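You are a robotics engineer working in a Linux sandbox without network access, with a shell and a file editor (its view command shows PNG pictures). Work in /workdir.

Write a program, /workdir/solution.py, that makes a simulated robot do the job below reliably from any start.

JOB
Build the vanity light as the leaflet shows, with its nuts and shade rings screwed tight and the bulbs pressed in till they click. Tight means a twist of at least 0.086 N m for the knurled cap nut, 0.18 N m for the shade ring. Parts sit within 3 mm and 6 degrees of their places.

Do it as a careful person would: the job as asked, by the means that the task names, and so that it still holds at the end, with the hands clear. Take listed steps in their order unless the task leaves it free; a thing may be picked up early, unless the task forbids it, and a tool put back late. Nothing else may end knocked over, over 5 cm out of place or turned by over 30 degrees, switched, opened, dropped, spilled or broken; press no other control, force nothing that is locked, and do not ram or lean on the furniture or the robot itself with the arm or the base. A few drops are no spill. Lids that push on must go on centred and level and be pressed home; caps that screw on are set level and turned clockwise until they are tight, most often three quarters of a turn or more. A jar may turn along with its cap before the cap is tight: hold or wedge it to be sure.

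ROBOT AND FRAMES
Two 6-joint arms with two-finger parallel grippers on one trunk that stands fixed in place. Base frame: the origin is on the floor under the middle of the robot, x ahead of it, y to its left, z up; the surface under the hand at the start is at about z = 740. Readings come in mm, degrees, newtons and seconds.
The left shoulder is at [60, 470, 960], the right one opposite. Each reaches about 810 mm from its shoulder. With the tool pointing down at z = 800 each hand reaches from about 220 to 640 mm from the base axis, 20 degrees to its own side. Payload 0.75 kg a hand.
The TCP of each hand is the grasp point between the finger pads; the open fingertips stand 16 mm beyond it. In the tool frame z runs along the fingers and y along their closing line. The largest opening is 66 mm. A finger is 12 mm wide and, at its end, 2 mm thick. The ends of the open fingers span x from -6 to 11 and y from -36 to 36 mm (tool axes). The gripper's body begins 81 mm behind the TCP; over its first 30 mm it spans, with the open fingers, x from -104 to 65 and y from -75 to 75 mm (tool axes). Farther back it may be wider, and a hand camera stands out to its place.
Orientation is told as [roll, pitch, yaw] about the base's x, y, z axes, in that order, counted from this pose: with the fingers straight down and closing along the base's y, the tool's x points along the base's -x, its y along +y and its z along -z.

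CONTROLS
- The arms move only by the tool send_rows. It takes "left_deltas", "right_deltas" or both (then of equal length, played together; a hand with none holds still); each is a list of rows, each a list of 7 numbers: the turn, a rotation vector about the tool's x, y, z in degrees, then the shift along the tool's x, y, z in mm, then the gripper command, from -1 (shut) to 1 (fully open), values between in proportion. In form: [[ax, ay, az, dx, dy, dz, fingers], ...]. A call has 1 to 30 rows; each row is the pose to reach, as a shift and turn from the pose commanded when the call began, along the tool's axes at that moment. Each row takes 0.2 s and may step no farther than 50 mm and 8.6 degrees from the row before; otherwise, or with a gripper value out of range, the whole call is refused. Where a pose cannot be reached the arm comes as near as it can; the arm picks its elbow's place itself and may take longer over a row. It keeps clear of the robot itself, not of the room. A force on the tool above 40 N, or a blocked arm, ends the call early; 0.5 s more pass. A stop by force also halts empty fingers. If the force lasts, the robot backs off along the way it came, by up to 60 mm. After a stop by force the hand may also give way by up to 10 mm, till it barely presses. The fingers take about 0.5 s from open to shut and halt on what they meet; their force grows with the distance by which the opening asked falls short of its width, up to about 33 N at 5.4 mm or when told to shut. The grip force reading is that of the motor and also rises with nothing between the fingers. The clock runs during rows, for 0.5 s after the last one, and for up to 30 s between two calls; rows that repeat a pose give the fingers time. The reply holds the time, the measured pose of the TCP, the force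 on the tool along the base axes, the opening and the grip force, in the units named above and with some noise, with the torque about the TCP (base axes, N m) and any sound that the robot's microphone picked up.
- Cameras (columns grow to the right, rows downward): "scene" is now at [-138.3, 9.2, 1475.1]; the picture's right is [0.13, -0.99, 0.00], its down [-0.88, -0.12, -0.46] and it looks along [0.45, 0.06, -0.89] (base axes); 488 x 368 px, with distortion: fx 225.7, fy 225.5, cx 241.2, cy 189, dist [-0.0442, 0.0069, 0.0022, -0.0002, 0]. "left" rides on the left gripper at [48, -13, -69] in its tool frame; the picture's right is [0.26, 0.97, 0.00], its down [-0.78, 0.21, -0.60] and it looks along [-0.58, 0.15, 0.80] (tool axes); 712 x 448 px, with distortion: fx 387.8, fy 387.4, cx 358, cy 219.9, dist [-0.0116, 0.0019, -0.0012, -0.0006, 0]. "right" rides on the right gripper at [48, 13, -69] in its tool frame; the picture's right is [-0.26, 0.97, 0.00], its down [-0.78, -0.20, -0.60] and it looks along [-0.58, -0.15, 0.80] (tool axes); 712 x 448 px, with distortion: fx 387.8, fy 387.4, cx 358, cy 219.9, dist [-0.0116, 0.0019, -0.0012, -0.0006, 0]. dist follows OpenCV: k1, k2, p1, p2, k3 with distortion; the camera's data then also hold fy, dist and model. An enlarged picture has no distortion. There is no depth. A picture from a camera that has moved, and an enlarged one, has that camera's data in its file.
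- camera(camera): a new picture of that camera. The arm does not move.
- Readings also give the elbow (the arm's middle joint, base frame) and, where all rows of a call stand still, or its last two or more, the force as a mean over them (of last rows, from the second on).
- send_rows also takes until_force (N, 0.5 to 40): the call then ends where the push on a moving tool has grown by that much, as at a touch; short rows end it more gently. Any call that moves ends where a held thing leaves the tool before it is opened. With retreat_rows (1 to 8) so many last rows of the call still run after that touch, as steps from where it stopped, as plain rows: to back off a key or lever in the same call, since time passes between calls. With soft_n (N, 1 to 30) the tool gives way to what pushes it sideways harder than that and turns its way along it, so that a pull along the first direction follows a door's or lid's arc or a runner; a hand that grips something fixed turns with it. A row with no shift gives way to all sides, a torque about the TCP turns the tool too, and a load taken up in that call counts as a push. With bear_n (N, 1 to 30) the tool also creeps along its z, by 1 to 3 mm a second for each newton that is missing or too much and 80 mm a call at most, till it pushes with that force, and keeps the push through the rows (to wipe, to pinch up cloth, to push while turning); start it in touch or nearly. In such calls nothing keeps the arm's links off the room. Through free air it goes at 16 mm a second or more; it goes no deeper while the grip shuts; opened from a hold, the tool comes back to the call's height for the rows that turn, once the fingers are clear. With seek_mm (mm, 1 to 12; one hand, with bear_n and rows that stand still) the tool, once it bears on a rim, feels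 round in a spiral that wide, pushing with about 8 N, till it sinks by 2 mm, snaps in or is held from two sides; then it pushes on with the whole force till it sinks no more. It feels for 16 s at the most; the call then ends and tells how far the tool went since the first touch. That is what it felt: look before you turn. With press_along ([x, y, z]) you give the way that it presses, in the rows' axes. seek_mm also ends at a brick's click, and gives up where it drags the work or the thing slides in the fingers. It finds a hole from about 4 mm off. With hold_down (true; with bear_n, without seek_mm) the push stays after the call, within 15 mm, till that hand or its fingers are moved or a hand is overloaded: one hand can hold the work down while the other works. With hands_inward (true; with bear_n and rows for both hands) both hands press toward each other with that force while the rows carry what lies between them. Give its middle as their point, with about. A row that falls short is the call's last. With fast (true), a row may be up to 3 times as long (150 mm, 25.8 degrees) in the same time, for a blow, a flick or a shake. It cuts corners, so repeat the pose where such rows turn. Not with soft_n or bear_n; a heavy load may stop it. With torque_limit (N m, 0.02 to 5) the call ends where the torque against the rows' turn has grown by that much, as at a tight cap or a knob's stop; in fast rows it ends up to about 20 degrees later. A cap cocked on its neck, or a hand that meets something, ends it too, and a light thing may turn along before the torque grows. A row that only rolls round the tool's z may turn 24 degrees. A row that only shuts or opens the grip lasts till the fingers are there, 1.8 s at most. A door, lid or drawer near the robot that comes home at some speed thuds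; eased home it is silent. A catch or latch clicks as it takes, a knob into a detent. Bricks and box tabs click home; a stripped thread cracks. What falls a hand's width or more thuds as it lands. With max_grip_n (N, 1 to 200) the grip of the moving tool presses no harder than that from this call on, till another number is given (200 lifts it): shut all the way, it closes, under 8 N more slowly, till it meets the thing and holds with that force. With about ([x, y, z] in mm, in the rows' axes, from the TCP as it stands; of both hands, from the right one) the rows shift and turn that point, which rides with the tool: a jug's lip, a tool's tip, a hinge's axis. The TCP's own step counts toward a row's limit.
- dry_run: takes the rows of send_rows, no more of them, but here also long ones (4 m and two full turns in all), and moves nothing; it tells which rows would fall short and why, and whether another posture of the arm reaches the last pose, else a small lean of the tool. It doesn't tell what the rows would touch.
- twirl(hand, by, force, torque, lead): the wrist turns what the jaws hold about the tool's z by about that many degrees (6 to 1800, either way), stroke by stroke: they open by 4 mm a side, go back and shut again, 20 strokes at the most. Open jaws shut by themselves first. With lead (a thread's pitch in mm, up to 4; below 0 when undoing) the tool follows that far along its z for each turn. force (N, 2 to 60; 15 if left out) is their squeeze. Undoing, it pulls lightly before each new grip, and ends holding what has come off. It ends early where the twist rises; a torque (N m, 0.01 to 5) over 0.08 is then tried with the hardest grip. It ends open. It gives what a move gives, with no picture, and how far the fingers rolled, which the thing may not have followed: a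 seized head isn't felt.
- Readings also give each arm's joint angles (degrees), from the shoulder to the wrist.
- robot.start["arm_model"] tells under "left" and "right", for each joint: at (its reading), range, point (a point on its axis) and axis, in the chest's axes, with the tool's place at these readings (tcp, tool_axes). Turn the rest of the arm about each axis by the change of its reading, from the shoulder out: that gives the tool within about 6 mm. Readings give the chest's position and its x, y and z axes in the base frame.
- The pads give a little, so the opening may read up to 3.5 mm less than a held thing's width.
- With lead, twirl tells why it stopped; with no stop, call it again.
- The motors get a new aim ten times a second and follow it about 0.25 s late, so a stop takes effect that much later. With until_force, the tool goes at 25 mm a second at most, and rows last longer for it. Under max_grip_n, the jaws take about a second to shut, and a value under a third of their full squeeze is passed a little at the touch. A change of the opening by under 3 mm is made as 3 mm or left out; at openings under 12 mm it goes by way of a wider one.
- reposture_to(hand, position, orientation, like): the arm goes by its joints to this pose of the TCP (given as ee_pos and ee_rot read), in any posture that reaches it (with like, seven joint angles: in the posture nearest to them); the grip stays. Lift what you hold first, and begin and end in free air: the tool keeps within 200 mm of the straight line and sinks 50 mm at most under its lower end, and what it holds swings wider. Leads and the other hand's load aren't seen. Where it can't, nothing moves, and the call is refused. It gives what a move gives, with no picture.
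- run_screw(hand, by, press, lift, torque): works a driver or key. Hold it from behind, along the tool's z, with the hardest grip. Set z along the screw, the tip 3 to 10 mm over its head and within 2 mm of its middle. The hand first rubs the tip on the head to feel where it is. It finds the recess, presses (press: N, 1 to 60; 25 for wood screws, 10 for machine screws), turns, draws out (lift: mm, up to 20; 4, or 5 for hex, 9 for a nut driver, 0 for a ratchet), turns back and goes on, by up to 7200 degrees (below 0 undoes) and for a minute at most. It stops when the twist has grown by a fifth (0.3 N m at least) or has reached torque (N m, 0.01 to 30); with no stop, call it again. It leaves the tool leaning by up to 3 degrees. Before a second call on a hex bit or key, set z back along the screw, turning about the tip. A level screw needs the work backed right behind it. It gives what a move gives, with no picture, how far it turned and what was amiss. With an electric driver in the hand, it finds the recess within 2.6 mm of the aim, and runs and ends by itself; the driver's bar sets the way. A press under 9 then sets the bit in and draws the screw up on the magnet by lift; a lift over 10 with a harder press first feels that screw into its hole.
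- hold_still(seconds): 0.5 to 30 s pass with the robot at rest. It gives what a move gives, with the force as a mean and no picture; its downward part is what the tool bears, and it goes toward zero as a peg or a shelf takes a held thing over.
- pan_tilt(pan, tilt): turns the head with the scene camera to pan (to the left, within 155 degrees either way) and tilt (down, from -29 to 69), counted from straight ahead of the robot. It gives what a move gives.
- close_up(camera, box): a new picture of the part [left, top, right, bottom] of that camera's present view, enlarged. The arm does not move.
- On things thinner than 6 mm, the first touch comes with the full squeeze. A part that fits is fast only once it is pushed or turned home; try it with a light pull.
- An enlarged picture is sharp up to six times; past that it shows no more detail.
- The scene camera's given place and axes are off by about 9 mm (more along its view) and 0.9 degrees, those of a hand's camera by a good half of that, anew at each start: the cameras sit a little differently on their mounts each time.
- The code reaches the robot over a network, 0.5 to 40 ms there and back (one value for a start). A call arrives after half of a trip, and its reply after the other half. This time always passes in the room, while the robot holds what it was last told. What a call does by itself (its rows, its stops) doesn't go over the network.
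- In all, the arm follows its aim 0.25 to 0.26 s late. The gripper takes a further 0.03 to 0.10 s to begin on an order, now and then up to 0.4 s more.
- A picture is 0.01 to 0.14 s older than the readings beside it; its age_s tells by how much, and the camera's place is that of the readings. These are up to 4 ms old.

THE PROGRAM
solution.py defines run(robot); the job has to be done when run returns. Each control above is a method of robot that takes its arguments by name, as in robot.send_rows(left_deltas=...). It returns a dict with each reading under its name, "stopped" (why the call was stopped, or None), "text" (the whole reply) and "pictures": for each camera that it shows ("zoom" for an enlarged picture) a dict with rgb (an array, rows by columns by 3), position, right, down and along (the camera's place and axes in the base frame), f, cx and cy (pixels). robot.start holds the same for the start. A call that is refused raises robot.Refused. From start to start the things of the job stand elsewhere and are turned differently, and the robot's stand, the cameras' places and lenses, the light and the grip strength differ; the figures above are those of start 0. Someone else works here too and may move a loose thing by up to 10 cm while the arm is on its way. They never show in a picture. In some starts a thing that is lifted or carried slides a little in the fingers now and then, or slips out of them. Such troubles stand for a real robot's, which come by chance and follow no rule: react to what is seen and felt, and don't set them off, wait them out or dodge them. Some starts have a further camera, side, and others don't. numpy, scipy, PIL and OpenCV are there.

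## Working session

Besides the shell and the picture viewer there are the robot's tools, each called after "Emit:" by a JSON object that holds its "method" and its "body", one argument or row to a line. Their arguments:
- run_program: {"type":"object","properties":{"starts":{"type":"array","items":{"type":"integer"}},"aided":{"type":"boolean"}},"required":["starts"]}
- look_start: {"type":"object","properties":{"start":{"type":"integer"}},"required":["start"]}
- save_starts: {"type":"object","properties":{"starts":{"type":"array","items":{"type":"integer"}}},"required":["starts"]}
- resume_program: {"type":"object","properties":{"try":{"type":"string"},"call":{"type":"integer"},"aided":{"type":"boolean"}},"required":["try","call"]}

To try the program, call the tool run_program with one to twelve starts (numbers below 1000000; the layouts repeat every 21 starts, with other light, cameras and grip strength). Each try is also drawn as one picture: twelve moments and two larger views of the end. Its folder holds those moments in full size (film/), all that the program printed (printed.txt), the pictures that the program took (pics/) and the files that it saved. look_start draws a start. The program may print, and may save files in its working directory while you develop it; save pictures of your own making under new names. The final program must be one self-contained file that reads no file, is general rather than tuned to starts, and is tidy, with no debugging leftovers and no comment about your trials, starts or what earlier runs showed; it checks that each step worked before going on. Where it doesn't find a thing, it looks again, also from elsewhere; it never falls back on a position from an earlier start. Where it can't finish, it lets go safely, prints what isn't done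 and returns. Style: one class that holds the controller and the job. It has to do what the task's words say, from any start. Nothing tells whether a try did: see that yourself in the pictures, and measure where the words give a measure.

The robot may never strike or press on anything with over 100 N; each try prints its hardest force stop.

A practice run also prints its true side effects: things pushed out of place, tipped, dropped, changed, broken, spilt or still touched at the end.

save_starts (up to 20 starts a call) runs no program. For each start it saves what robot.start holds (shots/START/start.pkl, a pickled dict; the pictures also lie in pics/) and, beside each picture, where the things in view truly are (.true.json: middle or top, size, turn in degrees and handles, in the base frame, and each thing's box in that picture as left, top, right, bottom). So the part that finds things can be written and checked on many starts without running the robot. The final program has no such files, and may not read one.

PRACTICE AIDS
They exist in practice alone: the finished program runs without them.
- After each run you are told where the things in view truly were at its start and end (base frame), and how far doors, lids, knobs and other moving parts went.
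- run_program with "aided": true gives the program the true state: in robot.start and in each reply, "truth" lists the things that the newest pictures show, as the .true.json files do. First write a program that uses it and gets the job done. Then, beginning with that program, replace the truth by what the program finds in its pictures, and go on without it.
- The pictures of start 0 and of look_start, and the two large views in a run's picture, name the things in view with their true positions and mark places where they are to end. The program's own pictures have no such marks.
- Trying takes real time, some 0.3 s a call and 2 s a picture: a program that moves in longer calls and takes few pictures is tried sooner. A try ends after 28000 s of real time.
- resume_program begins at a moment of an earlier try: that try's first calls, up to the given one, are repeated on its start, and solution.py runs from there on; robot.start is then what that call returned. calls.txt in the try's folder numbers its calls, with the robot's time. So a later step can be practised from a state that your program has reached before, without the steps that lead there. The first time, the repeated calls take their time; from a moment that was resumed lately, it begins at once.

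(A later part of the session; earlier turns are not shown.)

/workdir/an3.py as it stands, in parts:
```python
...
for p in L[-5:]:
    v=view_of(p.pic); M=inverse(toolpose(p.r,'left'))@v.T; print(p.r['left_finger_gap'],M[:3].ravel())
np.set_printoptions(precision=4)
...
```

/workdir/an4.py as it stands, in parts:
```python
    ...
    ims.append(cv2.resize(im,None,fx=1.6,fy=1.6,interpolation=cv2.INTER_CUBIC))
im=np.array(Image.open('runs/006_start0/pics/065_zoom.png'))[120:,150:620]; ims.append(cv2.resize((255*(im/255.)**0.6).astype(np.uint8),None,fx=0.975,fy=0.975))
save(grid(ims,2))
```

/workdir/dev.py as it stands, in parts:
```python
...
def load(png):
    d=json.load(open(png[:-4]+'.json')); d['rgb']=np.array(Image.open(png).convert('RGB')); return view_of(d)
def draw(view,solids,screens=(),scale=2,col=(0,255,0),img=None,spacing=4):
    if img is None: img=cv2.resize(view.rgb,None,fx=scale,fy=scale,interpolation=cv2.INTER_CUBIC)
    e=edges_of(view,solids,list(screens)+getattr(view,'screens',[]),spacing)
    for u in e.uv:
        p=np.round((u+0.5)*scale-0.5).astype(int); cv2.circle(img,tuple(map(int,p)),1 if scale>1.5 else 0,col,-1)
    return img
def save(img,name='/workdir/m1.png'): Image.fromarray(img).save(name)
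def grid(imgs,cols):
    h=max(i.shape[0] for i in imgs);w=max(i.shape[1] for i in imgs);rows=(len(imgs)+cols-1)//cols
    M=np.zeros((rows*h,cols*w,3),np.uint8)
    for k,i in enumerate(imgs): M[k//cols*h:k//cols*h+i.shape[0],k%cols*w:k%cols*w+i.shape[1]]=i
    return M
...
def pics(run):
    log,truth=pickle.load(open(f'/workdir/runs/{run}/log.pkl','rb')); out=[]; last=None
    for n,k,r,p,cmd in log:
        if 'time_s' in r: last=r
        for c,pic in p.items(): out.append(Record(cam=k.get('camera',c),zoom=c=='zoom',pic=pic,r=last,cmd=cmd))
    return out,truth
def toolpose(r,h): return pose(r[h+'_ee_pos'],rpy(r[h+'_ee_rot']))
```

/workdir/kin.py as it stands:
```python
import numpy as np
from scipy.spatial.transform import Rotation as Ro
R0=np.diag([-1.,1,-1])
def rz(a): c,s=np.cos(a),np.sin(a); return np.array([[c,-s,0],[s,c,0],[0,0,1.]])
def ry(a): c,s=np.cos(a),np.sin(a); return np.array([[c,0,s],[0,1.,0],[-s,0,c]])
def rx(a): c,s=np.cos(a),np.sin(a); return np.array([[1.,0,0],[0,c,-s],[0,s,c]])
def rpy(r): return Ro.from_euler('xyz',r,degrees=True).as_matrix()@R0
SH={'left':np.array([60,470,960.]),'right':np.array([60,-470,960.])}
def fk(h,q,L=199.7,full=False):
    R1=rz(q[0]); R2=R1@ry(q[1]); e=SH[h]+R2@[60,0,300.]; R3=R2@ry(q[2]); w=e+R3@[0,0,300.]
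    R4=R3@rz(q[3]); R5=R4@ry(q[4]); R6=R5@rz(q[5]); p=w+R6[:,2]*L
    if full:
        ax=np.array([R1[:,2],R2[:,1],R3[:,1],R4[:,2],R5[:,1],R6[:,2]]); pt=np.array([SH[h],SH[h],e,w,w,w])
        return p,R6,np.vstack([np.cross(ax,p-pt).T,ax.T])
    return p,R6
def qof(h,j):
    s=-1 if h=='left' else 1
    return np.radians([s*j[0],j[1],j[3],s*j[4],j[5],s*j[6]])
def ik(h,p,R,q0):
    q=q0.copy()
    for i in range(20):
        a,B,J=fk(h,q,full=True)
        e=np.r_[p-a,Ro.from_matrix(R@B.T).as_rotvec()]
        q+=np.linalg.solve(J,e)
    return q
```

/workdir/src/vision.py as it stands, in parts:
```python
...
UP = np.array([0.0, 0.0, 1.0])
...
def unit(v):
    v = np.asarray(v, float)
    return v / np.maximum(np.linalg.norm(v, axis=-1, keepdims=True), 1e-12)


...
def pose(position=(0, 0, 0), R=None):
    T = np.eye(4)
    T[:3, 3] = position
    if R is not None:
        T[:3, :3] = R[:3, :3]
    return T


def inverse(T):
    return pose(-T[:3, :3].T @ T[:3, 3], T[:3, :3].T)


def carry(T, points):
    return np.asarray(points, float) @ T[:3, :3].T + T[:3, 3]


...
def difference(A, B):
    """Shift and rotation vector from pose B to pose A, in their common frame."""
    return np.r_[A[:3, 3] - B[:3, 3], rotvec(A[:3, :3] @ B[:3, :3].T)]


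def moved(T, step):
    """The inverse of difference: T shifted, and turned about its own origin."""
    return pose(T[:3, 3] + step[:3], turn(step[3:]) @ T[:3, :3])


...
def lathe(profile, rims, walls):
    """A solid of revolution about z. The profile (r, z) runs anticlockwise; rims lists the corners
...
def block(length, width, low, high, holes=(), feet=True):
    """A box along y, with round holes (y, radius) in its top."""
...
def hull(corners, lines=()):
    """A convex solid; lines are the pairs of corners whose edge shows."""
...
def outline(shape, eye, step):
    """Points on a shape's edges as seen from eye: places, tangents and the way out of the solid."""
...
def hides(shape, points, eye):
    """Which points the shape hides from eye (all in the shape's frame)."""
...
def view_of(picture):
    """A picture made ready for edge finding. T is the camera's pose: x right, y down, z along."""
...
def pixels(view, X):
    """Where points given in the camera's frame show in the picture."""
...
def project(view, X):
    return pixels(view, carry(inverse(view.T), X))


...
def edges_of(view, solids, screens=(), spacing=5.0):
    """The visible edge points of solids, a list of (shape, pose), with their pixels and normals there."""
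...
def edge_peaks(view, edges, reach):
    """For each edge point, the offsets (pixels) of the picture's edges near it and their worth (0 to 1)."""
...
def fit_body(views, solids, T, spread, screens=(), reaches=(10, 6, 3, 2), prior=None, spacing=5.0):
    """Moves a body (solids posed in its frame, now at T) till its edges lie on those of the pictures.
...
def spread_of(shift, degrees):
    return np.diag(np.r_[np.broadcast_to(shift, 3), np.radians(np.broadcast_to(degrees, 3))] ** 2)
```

View /workdir/m1.png

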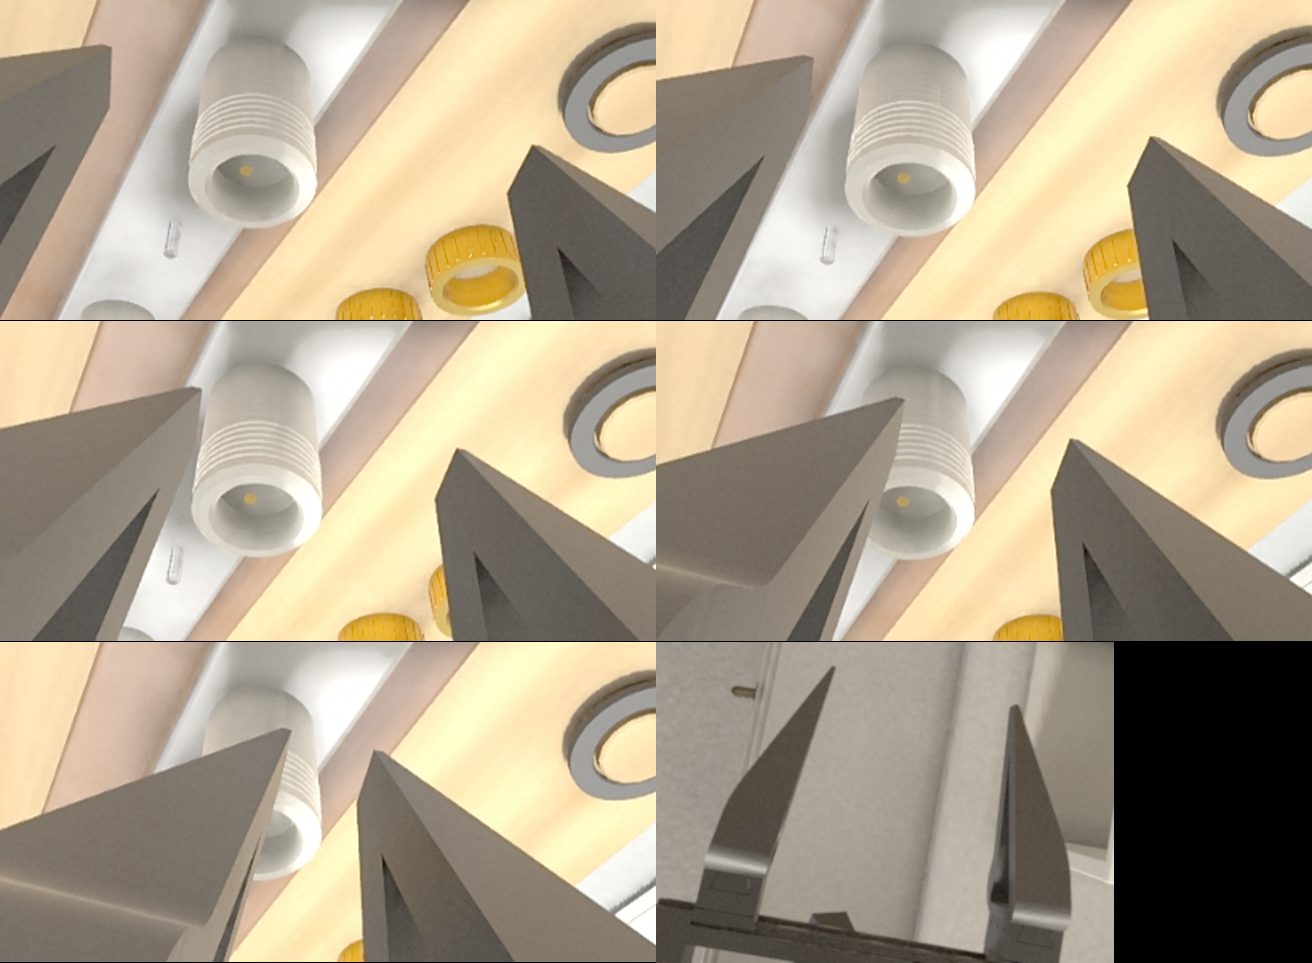

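```bash
cd /workdir; cat >> dev.py <<'E'
NOM={}
for h,s in (('left',1),('right',-1)):
    al=unit([-0.5777,0.153*s,0.8018]); ri=unit(np.cross(UP,al))*-1; NOM[h]=pose([48,-13*s,-69],np.c_[ri,np.cross(al,ri),al])
def allpts(view,solids,eye,spacing):
    out=[]
    for shape,T in solids:
        own=carry(inverse(T),eye); distance=max(np.linalg.norm(own-shape.middle)-0.5*min(shape.size,100),40)
        step=np.exp(np.round(np.log(spacing*distance/view.f[0])*3)/3)
        X,al,o=outline(shape,own,step); out.append((carry(T,X),al@T[:3,:3].T,o@T[:3,:3].T))
    return [np.concatenate(v) for v in zip(*out)]
def bundle(obs,x0,sig,reaches,spacing=5,x=None,verbose=True):
    """obs: list of (view, build(x)->(solids,screens,Tcam), idx)"""
    x=np.array(x0 if x is None else x,float); x0=np.array(x0,float); sig=np.array(sig,float)
    for reach in reaches:
        data=[]
        for view,build,idx in obs:
            S,scr,view.T=build(x); eye=view.T[:3,3].copy()
            X,al,o=allpts(view,S,eye,spacing); C=carry(inverse(view.T),X); uv=pixels(view,C)
            keep=(C[:,2]>20)&(uv>4).all(1)&(uv<view.size-5).all(1)
            for shape,T in list(S)+list(scr):
                b=inverse(T); keep[keep]=~hides(shape,carry(b,(X+0.4*o)[keep]),carry(b,eye))
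            if keep.sum()<5: continue
            t=unit(project(view,X[keep]+0.1*al[keep])-uv[keep]); e=Record(X=X[keep],uv=uv[keep],tangent=t,normal=np.c_[-t[:,1],t[:,0]])
            off,worth=edge_peaks(view,e,reach+2); J=np.zeros((keep.sum(),len(idx)))
            for k,i in enumerate(idx):
                for eps in (1e-4*sig[i],-1e-4*sig[i]):
                    y=x.copy(); y[i]+=eps; S2,_,Tc=build(y); X2=allpts(view,S2,eye,spacing)[0]
                    if len(X2)==len(X): J[:,k]=((pixels(view,carry(inverse(Tc),X2[keep]))-e.uv)*e.normal).sum(1)/eps; break
            data.append((J,np.array(idx),off,worth))
        step=np.zeros(len(x))
        for width in np.geomspace(reach*0.6,max(reach*0.25,0.7),5):
            H=np.diag(1/sig**2); g=-(x-x0)/sig**2; sc=[]
            for J,idx,off,worth in data:
                miss=off-(J@step[idx])[:,None]; vote=worth*np.exp(-0.5*(miss/width)**2); tot=vote.sum(1)
                target=(vote*off).sum(1)/np.maximum(tot,1e-9); w=tot/(tot+0.15)*np.minimum(tot+0.2,1)/(2*max(width,1))
                H[np.ix_(idx,idx)]+=J.T@(J*w[:,None]); g[idx]+=J.T@(w*target); sc.append((worth*np.exp(-0.5*miss**2)).max(1).mean())
            step=np.linalg.solve(H,g)
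        x+=step
        if verbose: print('reach',reach,'score',np.mean(sc).round(3),np.min(sc).round(3))
    for view,build,idx in obs: view.T=build(x)[2]
    return x,np.sqrt(np.diag(np.linalg.inv(H))),np.array(sc)
E
cat > an5.py <<'E'
from dev import *
from scipy.optimize import least_squares
def corners(a,g,side):
    xa,xb,zt,t,sa,sb,si,so=a; Lz=40
    c=[(xa,0,zt),(xb,0,zt),(xa,t,zt),(xb,t,zt),(xa+sa*Lz,si*Lz,zt-Lz),(xb-sb*Lz,si*Lz,zt-Lz),(xa+sa*Lz,t+so*Lz,zt-Lz),(xb-sb*Lz,t+so*Lz,zt-Lz)]
    return np.array([(x,side*(g/2+y),z) for x,y,z in c])
P,truth=pics('006_start1'); v=view_of([p for p in P if p.cam=='left'][-1].pic)
pts=[(65.9,-1,0,(219.5,119.5)),(65.9,-1,1,(218.5,155.5)),(65.9,1,0,(482.5,181)),(65.9,1,1,(467,210.5)),(26,-1,0,(305,138.5)),(26,1,0,(409,164.5)),(26,1,1,(397,195))]
lines=[(65.9,-1,2,6,(0,148)),(65.9,-1,2,6,(200,120.5)),(65.9,-1,1,5,(68,447)),(65.9,1,2,6,(711,307)),(65.9,1,2,6,(490,183)),(65.9,1,1,5,(508,447)),(26,-1,2,6,(55,206)),(26,-1,1,5,(203,447)),(26,1,2,6,(600,287)),(26,1,1,5,(424,447)),(65.9,-1,0,4,(0,314)),(65.9,1,0,4,(650,325)),(26,-1,0,4,(225,252)),(26,1,0,4,(525,305))]
def res(x):
    A={-1:x[:8],1:x[8:16]}; v.T=moved(NOM['left'],np.r_[x[16:19],x[19:]/100]); r=[]
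    for g,s,i,u in pts: r+=list(project(v,corners(A[s],g,s)[i])-u)
    for g,s,i,j,u in lines:
        a,b=project(v,corners(A[s],g,s)[[i,j]]); t=unit(b-a); r.append(t[0]*(u[1]-a[1])-t[1]*(u[0]-a[0]))
    return np.r_[r,x[16:19]/3,x[19:]/0.6,(x[[2,10]]-16)*3]
o=least_squares(res,[8,-4,16,2,.3,.3,.1,.3]*2+[0]*6); print(o.x,o.fun)
E
python3 an5.py
```

```text
[ 7.03 -2.67 16.04  2.3  -0.02  0.51  0.14  0.83  6.   -3.49 15.96  1.47  0.15  0.55  0.2   0.64  0.    3.12 -0.4   0.08  0.18  2.17] [-0.75 -0.92 -0.83  0.03 -0.03 -0.34  0.67 -0.31 -0.33 -1.02 -1.   -0.18 -0.21  0.58  7.62 -2.51  2.36 -2.18 -0.09  1.42 -4.64 -6.06  1.81 -1.87 -3.1  -0.88  8.66  1.31  0.    1.04 -0.13  0.13  0.3
  3.62  0.13 -0.12]
```

```bash
cd /workdir; sed -i 's/(65.9,-1,0,4,(0,314)),(65.9,1,0,4,(650,325))/(65.9,-1,0,4,(150,166)),(65.9,1,0,4,(560,247.5))/' an5.py; cat >> an5.py <<'E'
import pickle
obs=[];x0=list(o.x[:16]);sig=[2,2,.05,1,.2,.2,.2,.2]*2;x0[2]=x0[10]=16;names=[]
LN=[(0,1),(2,6),(1,5),(0,4),(0,2)]
def build(k,h,g):
    def b(x):
        S=[(hull(corners(x[:8] if s*(1)<0 else x[8:16],g,s),LN),np.eye(4)) for s in (-1,1)]
        return S,[],moved(NOM[h],x[k:k+6])
    return b
def dark(v):
    return v
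for run in ('006_start1','006_start3','006_start5','006_start18'):
    P,_=pics(run)
    for h in ('left','right'):
        k=len(x0); L=[p for p in P if p.cam==h]; vs=[]
        # coarse init by search
        best=None
        v=view_of(L[-5].pic)
        v.rgb=np.median([p.pic['rgb'] for p in L[-14:-4]],0).astype(np.uint8); v=view_of({**L[-5].pic,'rgb':v.rgb})
        v.T=NOM[h]; S=build(0,h,66)(np.r_[x0[:16]])[0]
        for dx in (-5,0,5):
            for dy in (-5,0,5):
                r=fit_body([v],S,pose([dx,dy,0]),spread_of(4,0.7),reaches=(14,8,4,2),prior=np.eye(4))
                if best is None or r.score>best.score: best=r
        d=difference(inverse(best.T)@NOM[h],NOM[h]); print(run,h,best.score,d)
        x0+=[0]*6; sig+=[3]*3+[0.01]*3; names.append((run,h,k,d))
        for p in L[-8:]: obs.append((view_of(p.pic),build(k,h,p.r[h+'_finger_gap']),list(range(16))+list(range(k,k+6))))
x=np.array(x0,float)
for run,h,k,d in names: x[k:k+6]=d
x,sd,sc=bundle(obs,x0,sig,(8,6,4,3,2,2),x=x)
np.set_printoptions(precision=3)
print(x[:8],x[8:16],sd[:8],sep='\n')
for run,h,k,d in names: print(run,h,x[k:k+3],np.degrees(x[k+3:k+6]),sd[k:k+3],np.degrees(sd[k+3:k+6]))
pickle.dump((x,names),open('fingers.pkl','wb'))
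save(grid([draw(obs[i][0],obs[i][1](x)[0],scale=0.9,col=(255,0,0)) for i in (3,6,11,14)],2))
E
rm m1.png; python3 an5.py
```

```text
[ 6.28 -3.06 16.05  2.33  0.14  0.41  0.11  0.55  5.86 -3.75 15.96  1.36  0.14  0.54  0.19  0.65  0.    2.29 -0.58 -0.34 -0.04  1.59] [ 0.46  0.71  0.15  0.01  0.03 -0.42  0.42 -0.27  0.41  0.78 -0.36 -0.42  0.1   0.52  2.71 -1.07  0.38 -2.69 -0.13  1.25 -1.39 -1.11  2.25 -1.64 -2.95 -1.    1.63  0.94  0.    0.76 -0.19 -0.56 -0.07
  2.65  0.14 -0.12]
006_start1 left 0.7167726365320742 [-1.21  0.97 -1.09 -0.01  0.01  0.01]
006_start1 right 0.6113704070134367 [-5.95  2.   -1.13  0.03 -0.   -0.  ]
006_start3 left 0.7426449442899364 [-8.25  2.37 -2.15  0.    0.01 -0.  ]
006_start3 right 0.6038713740083601 [-6.67  4.25  0.61  0.03  0.01  0.  ]
006_start5 left 0.4251360531014683 [-10.36  -7.29   0.53  -0.02   0.02  -0.01]
006_start5 right 0.5930405428624836 [-3.42 -1.33  3.    0.02  0.    0.01]
006_start18 left 0.6048878262163321 [ 7.03  0.9  -6.3   0.01  0.02  0.01]
006_start18 right 0.6172661558430242 [ 0.01 -1.09 -9.27  0.02 -0.    0.01]
reach 8 score 0.801 0.688
reach 6 score 0.829 0.699
reach 4 score 0.833 0.716
reach 3 score 0.834 0.72
reach 2 score 0.834 0.72
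reach 2 score 0.834 0.719
[ 7.92  -2.12  16.007  1.612  0.191  0.356  0.095  0.444]
[ 7.925 -2.083 15.997  1.68   0.192  0.359  0.099  0.444]
[0.739 0.741 0.048 0.074 0.003 0.004 0.002 0.004]
006_start1 left [ 1.     2.016 -1.095] [-0.228  0.408  0.508] [0.744 0.187 0.174] [0.104 0.188 0.046]
006_start1 right [-4.633 -0.487  0.274] [ 0.124  0.135 -0.317] [0.743 0.175 0.158] [0.104 0.187 0.041]
006_start3 left [-5.294  3.677 -1.874] [ 0.705  0.082 -0.03 ] [0.744 0.19  0.157] [0.108 0.187 0.045]
006_start3 right [-5.377  1.535  1.631] [-0.031  0.974 -0.234] [0.742 0.173 0.156] [0.104 0.187 0.042]
006_start5 left [-7.654 -5.111  0.959] [-0.143  0.35   0.328] [0.743 0.173 0.154] [0.105 0.187 0.041]
006_start5 right [-2.39  -3.204  3.871] [-0.015  0.695  0.205] [0.74  0.172 0.16 ] [0.103 0.187 0.044]
006_start18 left [ 9.398 -0.61  -8.42 ] [ 0.566  0.785 -0.063] [0.751 0.214 0.208] [0.108 0.191 0.055]
006_start18 right [ 0.774 -3.523 -8.172] [-0.31   0.311  0.353] [0.749 0.208 0.178] [0.109 0.189 0.049]
```

```bash
cd /workdir
cat >> src/vision.py <<'E'


def edge_maps(image, slack):
    """For each of eight directions, how clearly an edge with that normal passes within slack pixels."""
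    gx, gy = (cv2.Sobel(image, cv2.CV_32F, i, 1 - i, ksize=3, scale=1 / 8) for i in (1, 0))
    xx, xy, yy = ((a * b).mean(-1) for a, b in ((gx, gx), (gx, gy), (gy, gy)))
    total, maps = xx + yy + 1e-9, []
    disc = cv2.getStructuringElement(cv2.MORPH_ELLIPSE, (2 * slack + 1,) * 2)
    for a in np.arange(8) * math.pi / 8:
        c, s = np.float32(math.cos(a)), np.float32(math.sin(a))
        across = c * c * xx + 2 * c * s * xy + s * s * yy
        clear = across / (across + np.float32(0.03 ** 2)) * (across / total) ** 4
        maps.append(cv2.GaussianBlur(cv2.dilate(clear, disc), (0, 0), 0.5 + 0.5 * slack))
    return np.array(maps)


def direction_bins(normals):
    return np.round(np.arctan2(normals[:, 1], normals[:, 0]) / (math.pi / 8)).astype(int) % 8


def best_places(score, count, apart, least=0.0):
    """The (row, column) of the highest peaks of a score map."""
    score, found = score.copy(), []
    for _ in range(count):
        row, column = np.unravel_index(np.argmax(score), score.shape)
        if score[row, column] <= least:
            break
        found.append((row, column))
        score[max(row - apart, 0):row + apart + 1, max(column - apart, 0):column + apart + 1] = -1
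    return found


def best_shifts(view, edges, radius, count):
    """The shifts in the picture, up to radius pixels, under which the edge points fit it best."""
    if not hasattr(view, "maps"):
        view.maps = edge_maps(cv2.resize(view.image, None, fx=0.5, fy=0.5, interpolation=cv2.INTER_AREA), 1)
    r = int(radius / 2) + 1
    maps = np.pad(view.maps, ((0, 0), (r + 1, r + 1), (r + 1, r + 1)), constant_values=0.25)
    score = np.zeros((2 * r + 1,) * 2, np.float32)
    for k, (u, v) in zip(direction_bins(edges.normal), np.round(edges.uv / 2 + 0.75).astype(int)):
        score += maps[k, v:v + 2 * r + 1, u:u + 2 * r + 1]
    return [2.0 * np.array([column - r, row - r]) for row, column in best_places(score, count, 4)]
E
cat > models.py <<'E'
from dev import *
def corners(g,side,a=(7.92,-2.1,16,1.65,.19,.357,.097,.444)):
    xa,xb,zt,t,sa,sb,si,so=a; Lz=45
    c=[(xa,0,zt),(xb,0,zt),(xa,t,zt),(xb,t,zt),(xa+sa*Lz,si*Lz,zt-Lz),(xb-sb*Lz,si*Lz,zt-Lz),(xa+sa*Lz,t+so*Lz,zt-Lz),(xb-sb*Lz,t+so*Lz,zt-Lz)]
    return np.array([(x,side*(g/2+y),z) for x,y,z in c])
def screens(g):
    out=[]
    for s in (-1,1):
        c=corners(g,s); m=c.mean(0); c=c+np.sign(c-m)*0.8
        out.append(hull(c)); out.append(hull([(x,s*(g/2+y),z) for x,z in ((17,-29),(-19,-29),(31,-45),(31,-70),(-34,-70)) for y in (3.5,26)]))
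    return out
G0=dict(wl=450,ww=100,wh=12,pl=400,pw=48,ph=28,sr=16,sh=76,sc=0.7,bi=12,bd=18,bc=1.0,tr=2.5,th=46,mx0=-160,mx1=177,ml=942,
  cr=26,ci=17,ch=18,cz=8,gr=24.5,gi=17,rr=22,ri=17,rh=20,hr=17,sr1=61,sr2=59,sz=34,shi=17.5,sht=2,nr=8.8,nz=13)
def fixture(g):
    sock=lathe([(0,g['ph']),(g['sr'],g['ph']),(g['sr'],g['sh']-g['sc']),(g['bi'],g['sh']),(g['bi']-g['bc'],g['sh']-g['bd']),(0,g['sh']-g['bd'])],[1,2,3,4],[1])
    stud=lathe([(0,g['ph']),(g['tr'],g['ph']),(g['tr'],g['th']),(0,g['th'])],[2],[1])
    return [(block(g['wl'],g['ww'],0,g['wh']),np.eye(4)),(block(g['pl'],g['pw'],g['wh'],g['ph']),np.eye(4))]+[(sock,pose([0,y,0])) for y in (-140,0,140)]+[(stud,pose([0,y,0])) for y in (-70,70)]+[(block(g['ml'],g['mx1']-g['mx0'],-9,0,feet=False),pose([(g['mx1']+g['mx0'])/2,0,0]))]
def parts(g):
    cup=lathe([(g['ci'],-9),(20,-9),(g['cr'],g['cz']-9),(g['cr'],g['ch']-9),(g['ci'],g['ch']-9)],[0,3,4],[2])
    gas=lathe([(g['gi'],-2),(g['gr'],-2),(g['gr'],2),(g['gi'],2)],[1,2,3],[1])
    ring=lathe([(g['ri'],-10),(g['rr'],-10),(g['rr'],g['rh']-10),(g['ri'],g['rh']-10)],[0,1,2,3],[1])
    sh=lathe([(g['shi'],-17),(30,-17),(50,-5),(g['sr1'],g['sz']-17),(g['sr2'],g['sz']-17),(48,-3),(30,-15),(g['shi'],g['sht']-17)],[3,7],[])
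    bar=block(410,56,-11,11,holes=[(y,g['hr']) for y in (-140,0,140)]+[(y,3.6) for y in (-70,70)])
    return {'socket cup':cup,'shade gasket':gas,'shade ring':ring,'frosted dish shade':sh,'lamp cover bar':bar}
def world(g,truth):
    c=np.mean([t['centre'] for t in truth if 'gasket' in t['name']],0); F=pose([c[0]-128,c[1]-125,749]); pp=parts(g)
    S=[(s,F@T) for s,T in fixture(g)]
    for t in truth:
        if t['name'] in pp and t['tilt']==0 and (t['name']!='lamp cover bar' or t['yaw']==-90): S.append((pp[t['name']],pose(t['centre'])))
    return S,F
E
cat > an6.py <<'E'
from models import *
import time
xf,names=pickle.load(open('fingers.pkl','rb'))
out=[];ims=[]
for run,h,k,d in names:
    M=moved(NOM[h],xf[k:k+6]); P,truth=pics(run); S,F=world(G0,truth); t0=time.time(); sc=[]
    for p in [p for p in P if p.cam==h][:-3]:
        v=view_of(p.pic); Tt=toolpose(p.r,h); v.T=Tt@M; T0=v.T.copy(); v.screens=[(s,Tt) for s in screens(p.r[h+'_finger_gap'])]
        e=edges_of(v,S,v.screens,6); best=None
        if len(e.X)<30: continue
        for sh in best_shifts(v,e,60,4):
            ax=T0[:3,:3]@np.array([-sh[1],sh[0],0])/v.f[0]; C=pose(T0[:3,3]); B=moved(C,np.r_[0,0,0,ax])
            r=fit_body([v],[(s,inverse(C)@T) for s,T in S],B,spread_of(15,4),reaches=(14,10,6,3,2),prior=C,spacing=6)
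            if best is None or r.score>best.score: best=r
        W=best.T@inverse(C); Tc=inverse(W)@T0
        sd=np.sqrt(np.diag(np.linalg.inv(best.information+1e-6*np.eye(6))))
        out.append(Record(run=run,h=h,pic=p.pic,r=p.r,Tc=Tc,M=M,score=best.score,sd=sd,truth=truth,cmd=p.cmd))
        d=difference(Tc@inverse(M),Tt); sc.append(best.score)
        if run=='006_start1': print(h,Tt[:3,3],'err',d[:3],np.degrees(d[3:]),'tool',np.degrees(Tt[:3,:3].T@d[3:]),round(best.score,2),sd[:3].max().round(1))
    print(run,h,np.round(sc,2),round(time.time()-t0))
pickle.dump(out,open('poses.pkl','wb'))
E
python3 an6.py
```

```text
left [396.  425.8 897.9] err [3.52 3.37 7.37] [-1.65 -2.1   1.89] tool [ 0.51 -2.39 -2.18] 0.62 0.4
left [464.4 158.6 920. ] err [-1.98 -1.03 -2.86] [-2.98 -1.89  0.96] tool [ 3.01 -1.94 -0.76] 0.6 0.3
left [351.7 343.7 900. ] err [-1.68 -1.88  0.56] [-2.5  -2.39  1.25] tool [ 1.28 -3.17 -1.35] 0.55 0.4
left [323.3  85.5 935.8] err [-6.82 -3.11 -4.17] [-3.58 -0.34  0.94] tool [ 1.67 -2.88 -1.66] 0.59 0.4
left [325.   81.1 929.2] err [-7.66 -6.62 -2.91] [-3.35 -0.28  0.62] tool [ 1.57 -2.74 -1.31] 0.57 0.3
left [491.  313.3 919.9] err [ 3.36 -5.92  1.9 ] [-2.23 -0.52  0.82] tool [ 1.94 -1.24 -0.79] 0.63 0.7
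left [393.7  12.5 922.7] err [-2.9  -2.55  1.19] [-3.11 -0.69  1.12] tool [ 1.69 -2.56 -1.41] 0.57 0.3
left [289.8 212.1 907.9] err [-6.38 -8.44 -8.02] [-3.75 -1.68  1.2 ] tool [ 1.44 -3.66 -1.68] 0.57 0.5
left [409.7  84.4 941.7] err [-4.54 -2.34 -1.07] [-2.99 -1.02  0.76] tool [ 1.23 -2.87 -0.91] 0.57 0.3
left [413.2  81.2 935.8] err [-2.51 -4.59  0.08] [-3.25 -1.05  0.79] tool [ 1.38 -3.07 -0.97] 0.58 0.3
left [311.1 358.7 931. ] err [-1.14 -1.54  1.76] [-2.71 -2.36  1.08] tool [ 1.17 -3.25 -1.47] 0.57 0.5
left [321.7  -2.1 941.4] err [-4.84 -4.03  1.8 ] [-2.75 -0.53  1.29] tool [ 2.37 -1.32 -1.47] 0.59 0.6
left [340.8 -43.  924.8] err [-6.48 -5.81  3.37] [-3.06 -0.15  1.3 ] tool [ 1.   -2.75 -1.58] 0.58 0.4
left [327.5 268.6 938.1] err [-1.33 -6.4   1.05] [-3.39 -1.62  1.28] tool [-1.77 -3.04 -1.84] 0.63 0.5
left [327.2 270.4 932.8] err [-1.29 -1.65 -0.39] [-3.53 -1.82  1.29] tool [-1.97 -3.17 -1.86] 0.6 0.6
left [477.8 162.9 922.6] err [ 1.75 -2.48  2.79] [-3.66  0.84 -0.41] tool [ 3.31 -1.7   0.62] 0.58 0.5
left [465.1 391.6 918.1] err [-0.58 -3.32 -1.19] [-1.9  -2.57  0.66] tool [ 2.87 -1.43 -0.58] 0.56 0.5
left [304.7 269.2 905. ] err [-2.55 -2.24 -3.08] [-2.96 -2.43  2.05] tool [ 0.26 -3.76 -2.15] 0.6 0.5
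left [469.6 267.2 940.9] err [ 2.49 -2.33  3.45] [-2.53 -0.73  1.5 ] tool [ 2.11 -1.79 -1.25] 0.59 0.4
left [473.6 265.7 934.7] err [ 7.46 -3.61  6.39] [-2.3   0.27  1.75] tool [ 2.24 -0.81 -1.66] 0.61 0.5
left [412.1 368.3 927.8] err [ 2.7  -1.44  1.14] [-2.93 -1.92  0.83] tool [ 2.27 -2.67 -0.83] 0.57 0.4
left [303.7  57.7 900.5] err [-5.26 -4.23  0.76] [-3.44 -0.44  1.94] tool [-0.16 -3.46 -1.94] 0.62 0.4
left [490.9 338.2 924.5] err [ 1.31 -3.88  1.64] [-2.94 -0.31  0.29] tool [ 2.57 -0.94 -1.15] 0.63 0.9
left [432.5 203.9 885.2] err [-0.03 -2.62  2.74] [-3.08 -1.24  1.54] tool [-0.57 -3.17 -1.73] 0.56 0.2
left [435.  201.7 878.3] err [-0.28 -2.93  2.9 ] [-3.03 -1.07  1.52] tool [-0.43 -3.08 -1.72] 0.56 0.2
left [434.3 201.9 876. ] err [ 0.   -3.19  2.35] [-3.04 -0.98  1.53] tool [-0.35 -3.06 -1.75] 0.58 0.2
006_start1 left [0.62 0.6  0.55 0.59 0.57 0.63 0.57 0.57 0.57 0.58 0.57 0.59 0.58 0.63 0.6  0.58 0.56 0.6  0.59 0.61 0.57 0.62 0.63 0.56 0.56 0.58] 8
right [393.7 -19.1 904.9] err [2.13 0.72 5.27] [-1.65 -2.18  0.3 ] tool [ 2.54 -0.17 -1.04] 0.61 0.3
right [ 493.7 -157.2  882.1] err [ 0.61  2.45 -3.46] [-3.03 -1.57  1.75] tool [ 2.06 -1.86 -2.64] 0.69 1.4
right [ 321.8 -161.5  887.3] err [ 2.2   1.33 -7.85] [-2.03 -3.16  1.08] tool [ 3.23 -0.53 -2.13] 0.59 0.4
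right [418.  -53.7 917.2] err [ 0.85 -3.27 -5.85] [-2.83 -2.45 -0.26] tool [ 3.7  -0.46  0.37] 0.53 0.3
right [419.5 -51.8 909.7] err [ 3.66 -0.24 -1.07] [-3.24 -1.11 -0.36] tool [3.27 0.81 0.73] 0.57 0.3
right [ 365.2 -121.5  867.4] err [ 4.35  1.28 -7.89] [-2.19 -3.23  0.95] tool [ 3.79 -0.49 -1.24] 0.55 0.3
right [ 443.3 -141.5  878.5] err [0.49 3.37 0.64] [-2.89 -0.4   1.25] tool [ 2.2  -1.16 -1.98] 0.56 0.7
right [ 500.8 -204.9  942.3] err [ 6.25  2.61 -1.87] [-3.66  0.26 -0.5 ] tool [3.07 2.07 0.1 ] 0.74 1.4
right [361.9 -31.3 879.4] err [ 3.15 -3.51 -4.64] [-2.42 -3.94  0.36] tool [ 4.28 -1.62 -0.74] 0.55 0.3
right [363.3 -28.2 872.8] err [ 0.48 -0.86 -6.27] [-2.54 -3.88  0.56] tool [ 4.31 -1.51 -0.97] 0.55 0.2
right [ 308.7 -217.5  915.1] err [ 5.33  1.66 -8.67] [-2.36 -3.18  1.  ] tool [ 3.88 -0.57 -1.13] 0.56 0.4
right [297.4  40.7 917.4] err [ 0.94 -3.19 -8.01] [-1.65 -3.23 -0.13] tool [ 3.5   0.44 -0.86] 0.58 0.4
right [ 288.  -229.6  925.5] err [ 5.1   2.21 -8.52] [-2.21 -3.06  1.31] tool [ 3.5  -0.51 -1.85] 0.58 0.5
right [ 311.4 -123.   891.7] err [ 1.4  -3.49 -6.27] [-1.95 -2.89  1.66] tool [ 2.49 -1.64 -2.45] 0.61 0.6
right [ 314.8 -117.5  883.5] err [ 1.36 -1.74 -6.32] [-1.85 -2.89  1.62] tool [ 2.38 -1.67 -2.44] 0.6 0.6
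right [ 314.8 -117.9  882.4] err [-2.8  -0.31  1.33] [-2.11 -1.94  1.14] tool [ 2.38 -0.77 -1.81] 0.59 0.7
006_start1 right [0.61 0.69 0.59 0.53 0.57 0.55 0.56 0.74 0.55 0.55 0.56 0.58 0.58 0.61 0.6  0.59] 5
006_start3 left [0.6  0.6  0.58 0.61 0.61 0.59 0.61 0.57 0.63 0.63 0.6  0.61 0.64 0.56 0.54 0.55 0.6  0.56 0.67 0.69 0.55 0.57 0.61 0.58 0.52 0.52] 8
006_start3 right [0.54 0.52 0.56 0.58 0.57 0.59 0.6  0.59 0.56 0.55 0.59 0.63 0.55 0.56 0.56 0.55] 5
006_start5 left [0.58 0.46 0.61 0.67 0.66 0.57 0.59 0.58 0.65 0.65 0.58 0.63 0.58 0.59 0.6  0.62 0.63 0.56 0.6  0.6  0.6  0.59 0.53 0.55 0.56 0.56] 8
006_start5 right [0.56 0.56 0.57 0.58 0.57 0.61 0.59 0.58 0.6  0.6  0.52 0.55 0.6  0.55 0.54 0.55] 6
006_start18 left [0.56 0.55 0.59 0.55 0.54 0.57 0.64 0.6  0.65 0.65 0.56 0.5  0.52 0.59 0.56 0.59 0.57 0.58 0.54 0.54 0.56 0.61 0.54 0.6  0.6  0.61] 8
006_start18 right [0.48 0.5  0.72 0.58 0.58 0.56 0.64 0.54 0.58 0.58 0.54 0.6  0.4  0.63 0.62 0.62] 4
```

```bash
cd /workdir; cat > an7.py <<'E'
from models import *
O=pickle.load(open('poses.pkl','rb'))
keys=list(G0); x0=[G0[k] for k in keys]; sig=[2.0]*len(keys)
for k,s in dict(mx0=6,mx1=6,ml=8,wl=4,bd=6,cz=4).items(): sig[keys.index(k)]=s
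obs=[]
def mk(k,T,truth,scr):
    def b(x):
        Tc=moved(T,x[k:k+6]); return world(dict(zip(keys,x)),truth)[0],[(s,Tc@P) for s,P in scr],Tc
    return b
sel=[o for o in O if o.h=='left' and o.sd[:3].max()<0.5][::3]
for o in sel:
    k=len(x0); x0+=[0]*6; sig+=[10]*3+[0.05]*3
    obs.append((view_of(o.pic),mk(k,o.Tc,o.truth,[(s,inverse(o.M)) for s in screens(o.r['left_finger_gap'])]),list(range(len(keys)))+list(range(k,k+6))))
nh=len(obs)
for run in ('006_start0','006_start3','006_start18'):
    P,truth=pics(run); vs=[view_of(p.pic) for p in P if p.cam=='scene' and p.zoom]; S,F=world(G0,truth)
    v=vs[4]; sh=best_shifts(v,edges_of(v,S),60,1)[0]; C=pose(v.T[:3,3]); B=moved(C,np.r_[0,0,0,v.T[:3,:3]@np.array([-sh[1],sh[0],0])/v.f[0]])
    r=fit_body(vs,[(s,inverse(C)@T) for s,T in S],B,spread_of(15,2),reaches=(14,10,6,3,2),prior=C); Tc=C@inverse(r.T)@v.T; print(run,r.score,difference(Tc,v.T))
    k=len(x0); x0+=[0]*6; sig+=[10]*3+[0.05]*3
    for v in vs: obs.append((v,mk(k,Tc,truth,[]),list(range(len(keys)))+list(range(k,k+6))))
x,sd,sc=bundle(obs,x0,sig,(8,5,3,2),spacing=7)
G=dict(zip(keys,x.round(2).tolist())); print({k:(G[k],round(float(s),2)) for k,s in zip(keys,sd)})
pickle.dump(G,open('G.pkl','wb'))
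ims=[]
for i in (1,5,nh+4,nh+7):
    v=obs[i][0]; S,scr,v.T=obs[i][1](x); ims.append(draw(v,S,scr,scale=1 if i<nh else 1.3,col=(0,255,0),spacing=3))
save(grid(ims,2))
E
rm -f m1.png; time python3 an7.py
```

```text
006_start0 0.5682758710101464 [-6.42 -1.52 -3.62  0.    0.01  0.01]
006_start3 0.5496295524374937 [  0.83   0.78 -10.62   0.    -0.01   0.01]
006_start18 0.5336274080212484 [ 2.66  5.12 -2.39 -0.01 -0.   -0.  ]
reach 8 score 0.686 0.54
reach 5 score 0.768 0.597
reach 3 score 0.791 0.609
reach 2 score 0.795 0.619
{'wl': (450.31, 0.12), 'ww': (98.87, 0.06), 'wh': (13.24, 0.06), 'pl': (399.63, 0.14), 'pw': (46.31, 0.05), 'ph': (31.55, 0.06), 'sr': (15.98, 0.02), 'sh': (78.57, 0.09), 'sc': (1.83, 0.08), 'bi': (11.27, 0.04), 'bd': (27.29, 0.75), 'bc': (-3.43, 0.5), 'tr': (1.47, 0.04), 'th': (48.36, 0.11), 'mx0': (-159.73, 0.06), 'mx1': (178.88, 0.07), 'ml': (948.87, 0.15), 'cr': (26.94, 0.05), 'ci': (16.56, 0.06), 'ch': (18.71, 0.1), 'cz': (8.0, 4.0), 'gr': (25.36, 0.03), 'gi': (16.84, 0.05), 'rr': (22.76, 0.05), 'ri': (17.61, 0.08), 'rh': (20.09, 0.08), 'hr': (16.42, 0.09), 'sr1': (62.14, 0.03), 'sr2': (59.0, 2.0), 'sz': (33.67, 0.06), 'shi': (17.13, 0.05), 'sht': (4.52, 0.09), 'nr': (8.8, 2.0), 'nz': (13.0, 2.0)}
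real	1m3.642s
user	1m0.274s
sys	0m0.426s
```

View /workdir/m1.png

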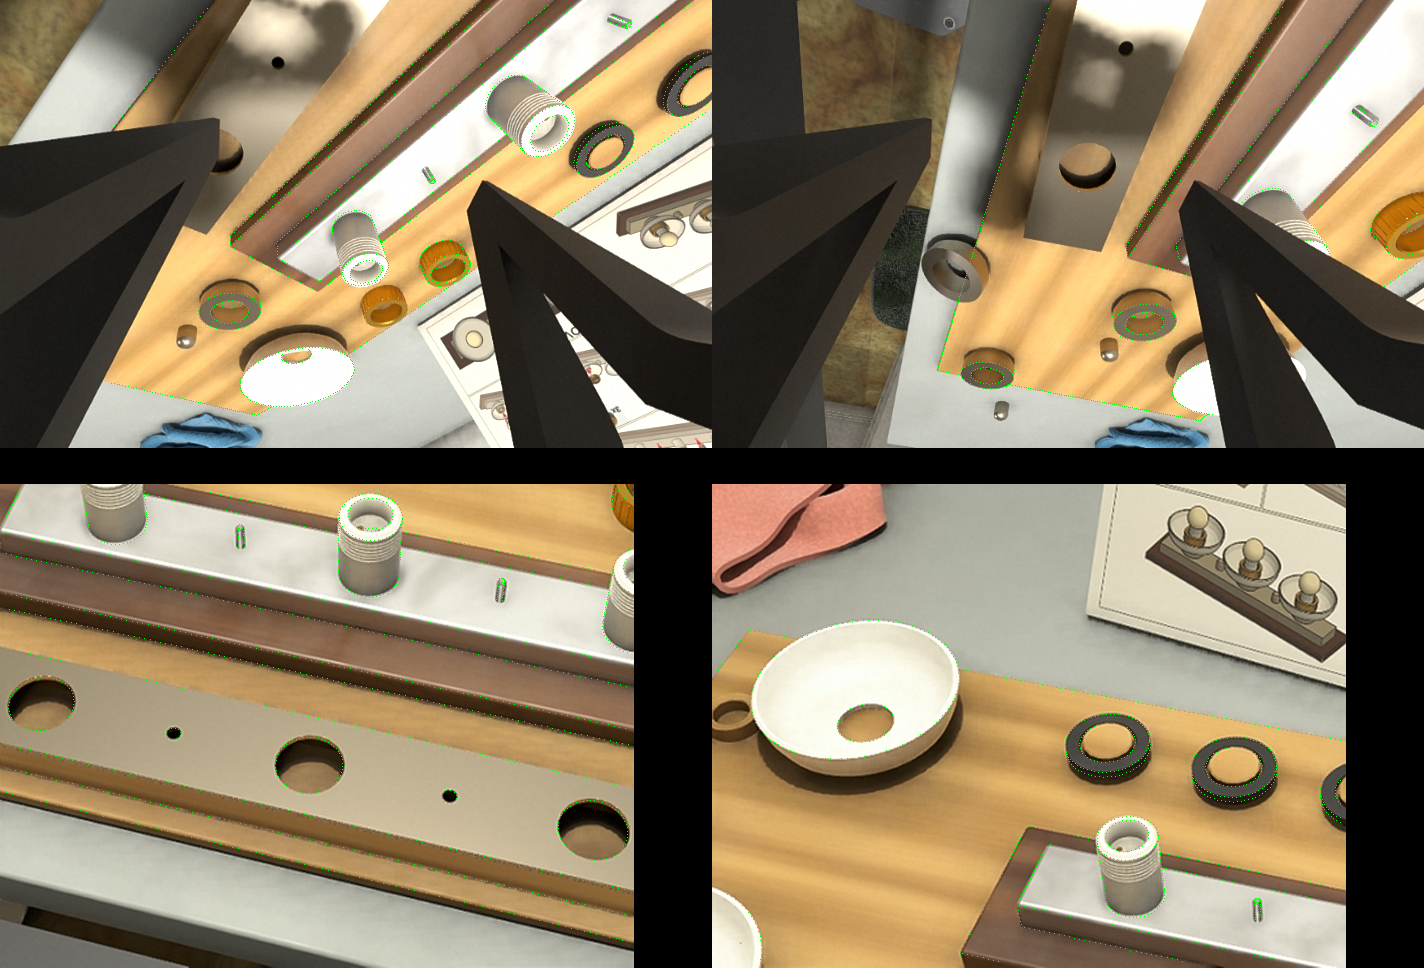

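```bash
cd /workdir; python3 - <<'E'
import json,glob
s=set()
for f in glob.glob('shots/*/pics/*.true.json'):
    for t in json.load(open(f))['things']: s.add((t['name'],tuple(t['size'])))
print(sorted(s))
from dev import *
a=np.array(Image.open('runs/006_start0/pics/020_zoom.png'))[0:290,170:460]
b=np.array(Image.open('runs/005_start0/pics/057_left.png'))[60:230,410:580]
c=np.array(Image.open('runs/004_start0/pics/021_left.png'))[40:240,280:480]
d=np.array(Image.open('runs/006_start0/pics/047_zoom.png'))[120:250,250:380]
e=np.array(Image.open('runs/006_start0/pics/044_zoom.png'))[40:380,155:495]
f=np.array(Image.open('runs/006_start0/pics/040_zoom.png'))[60:330,190:460]
save(grid([cv2.resize(i,(440,440),interpolation=cv2.INTER_CUBIC) for i in (a,b,c,d,e,f)],3))
E
```

```text
[('frosted dish shade', (122.0, 122.0, 34.0)), ('knurled cap nut', (18.0, 18.0, 20.0)), ('lamp cover bar', (410.0, 56.0, 22.0)), ('push-in bulb', (45.0, 45.0, 74.0)), ('shade gasket', (49.0, 49.0, 4.0)), ('shade ring', (44.0, 44.0, 20.0)), ('socket cup', (52.0, 52.0, 18.0))]
```

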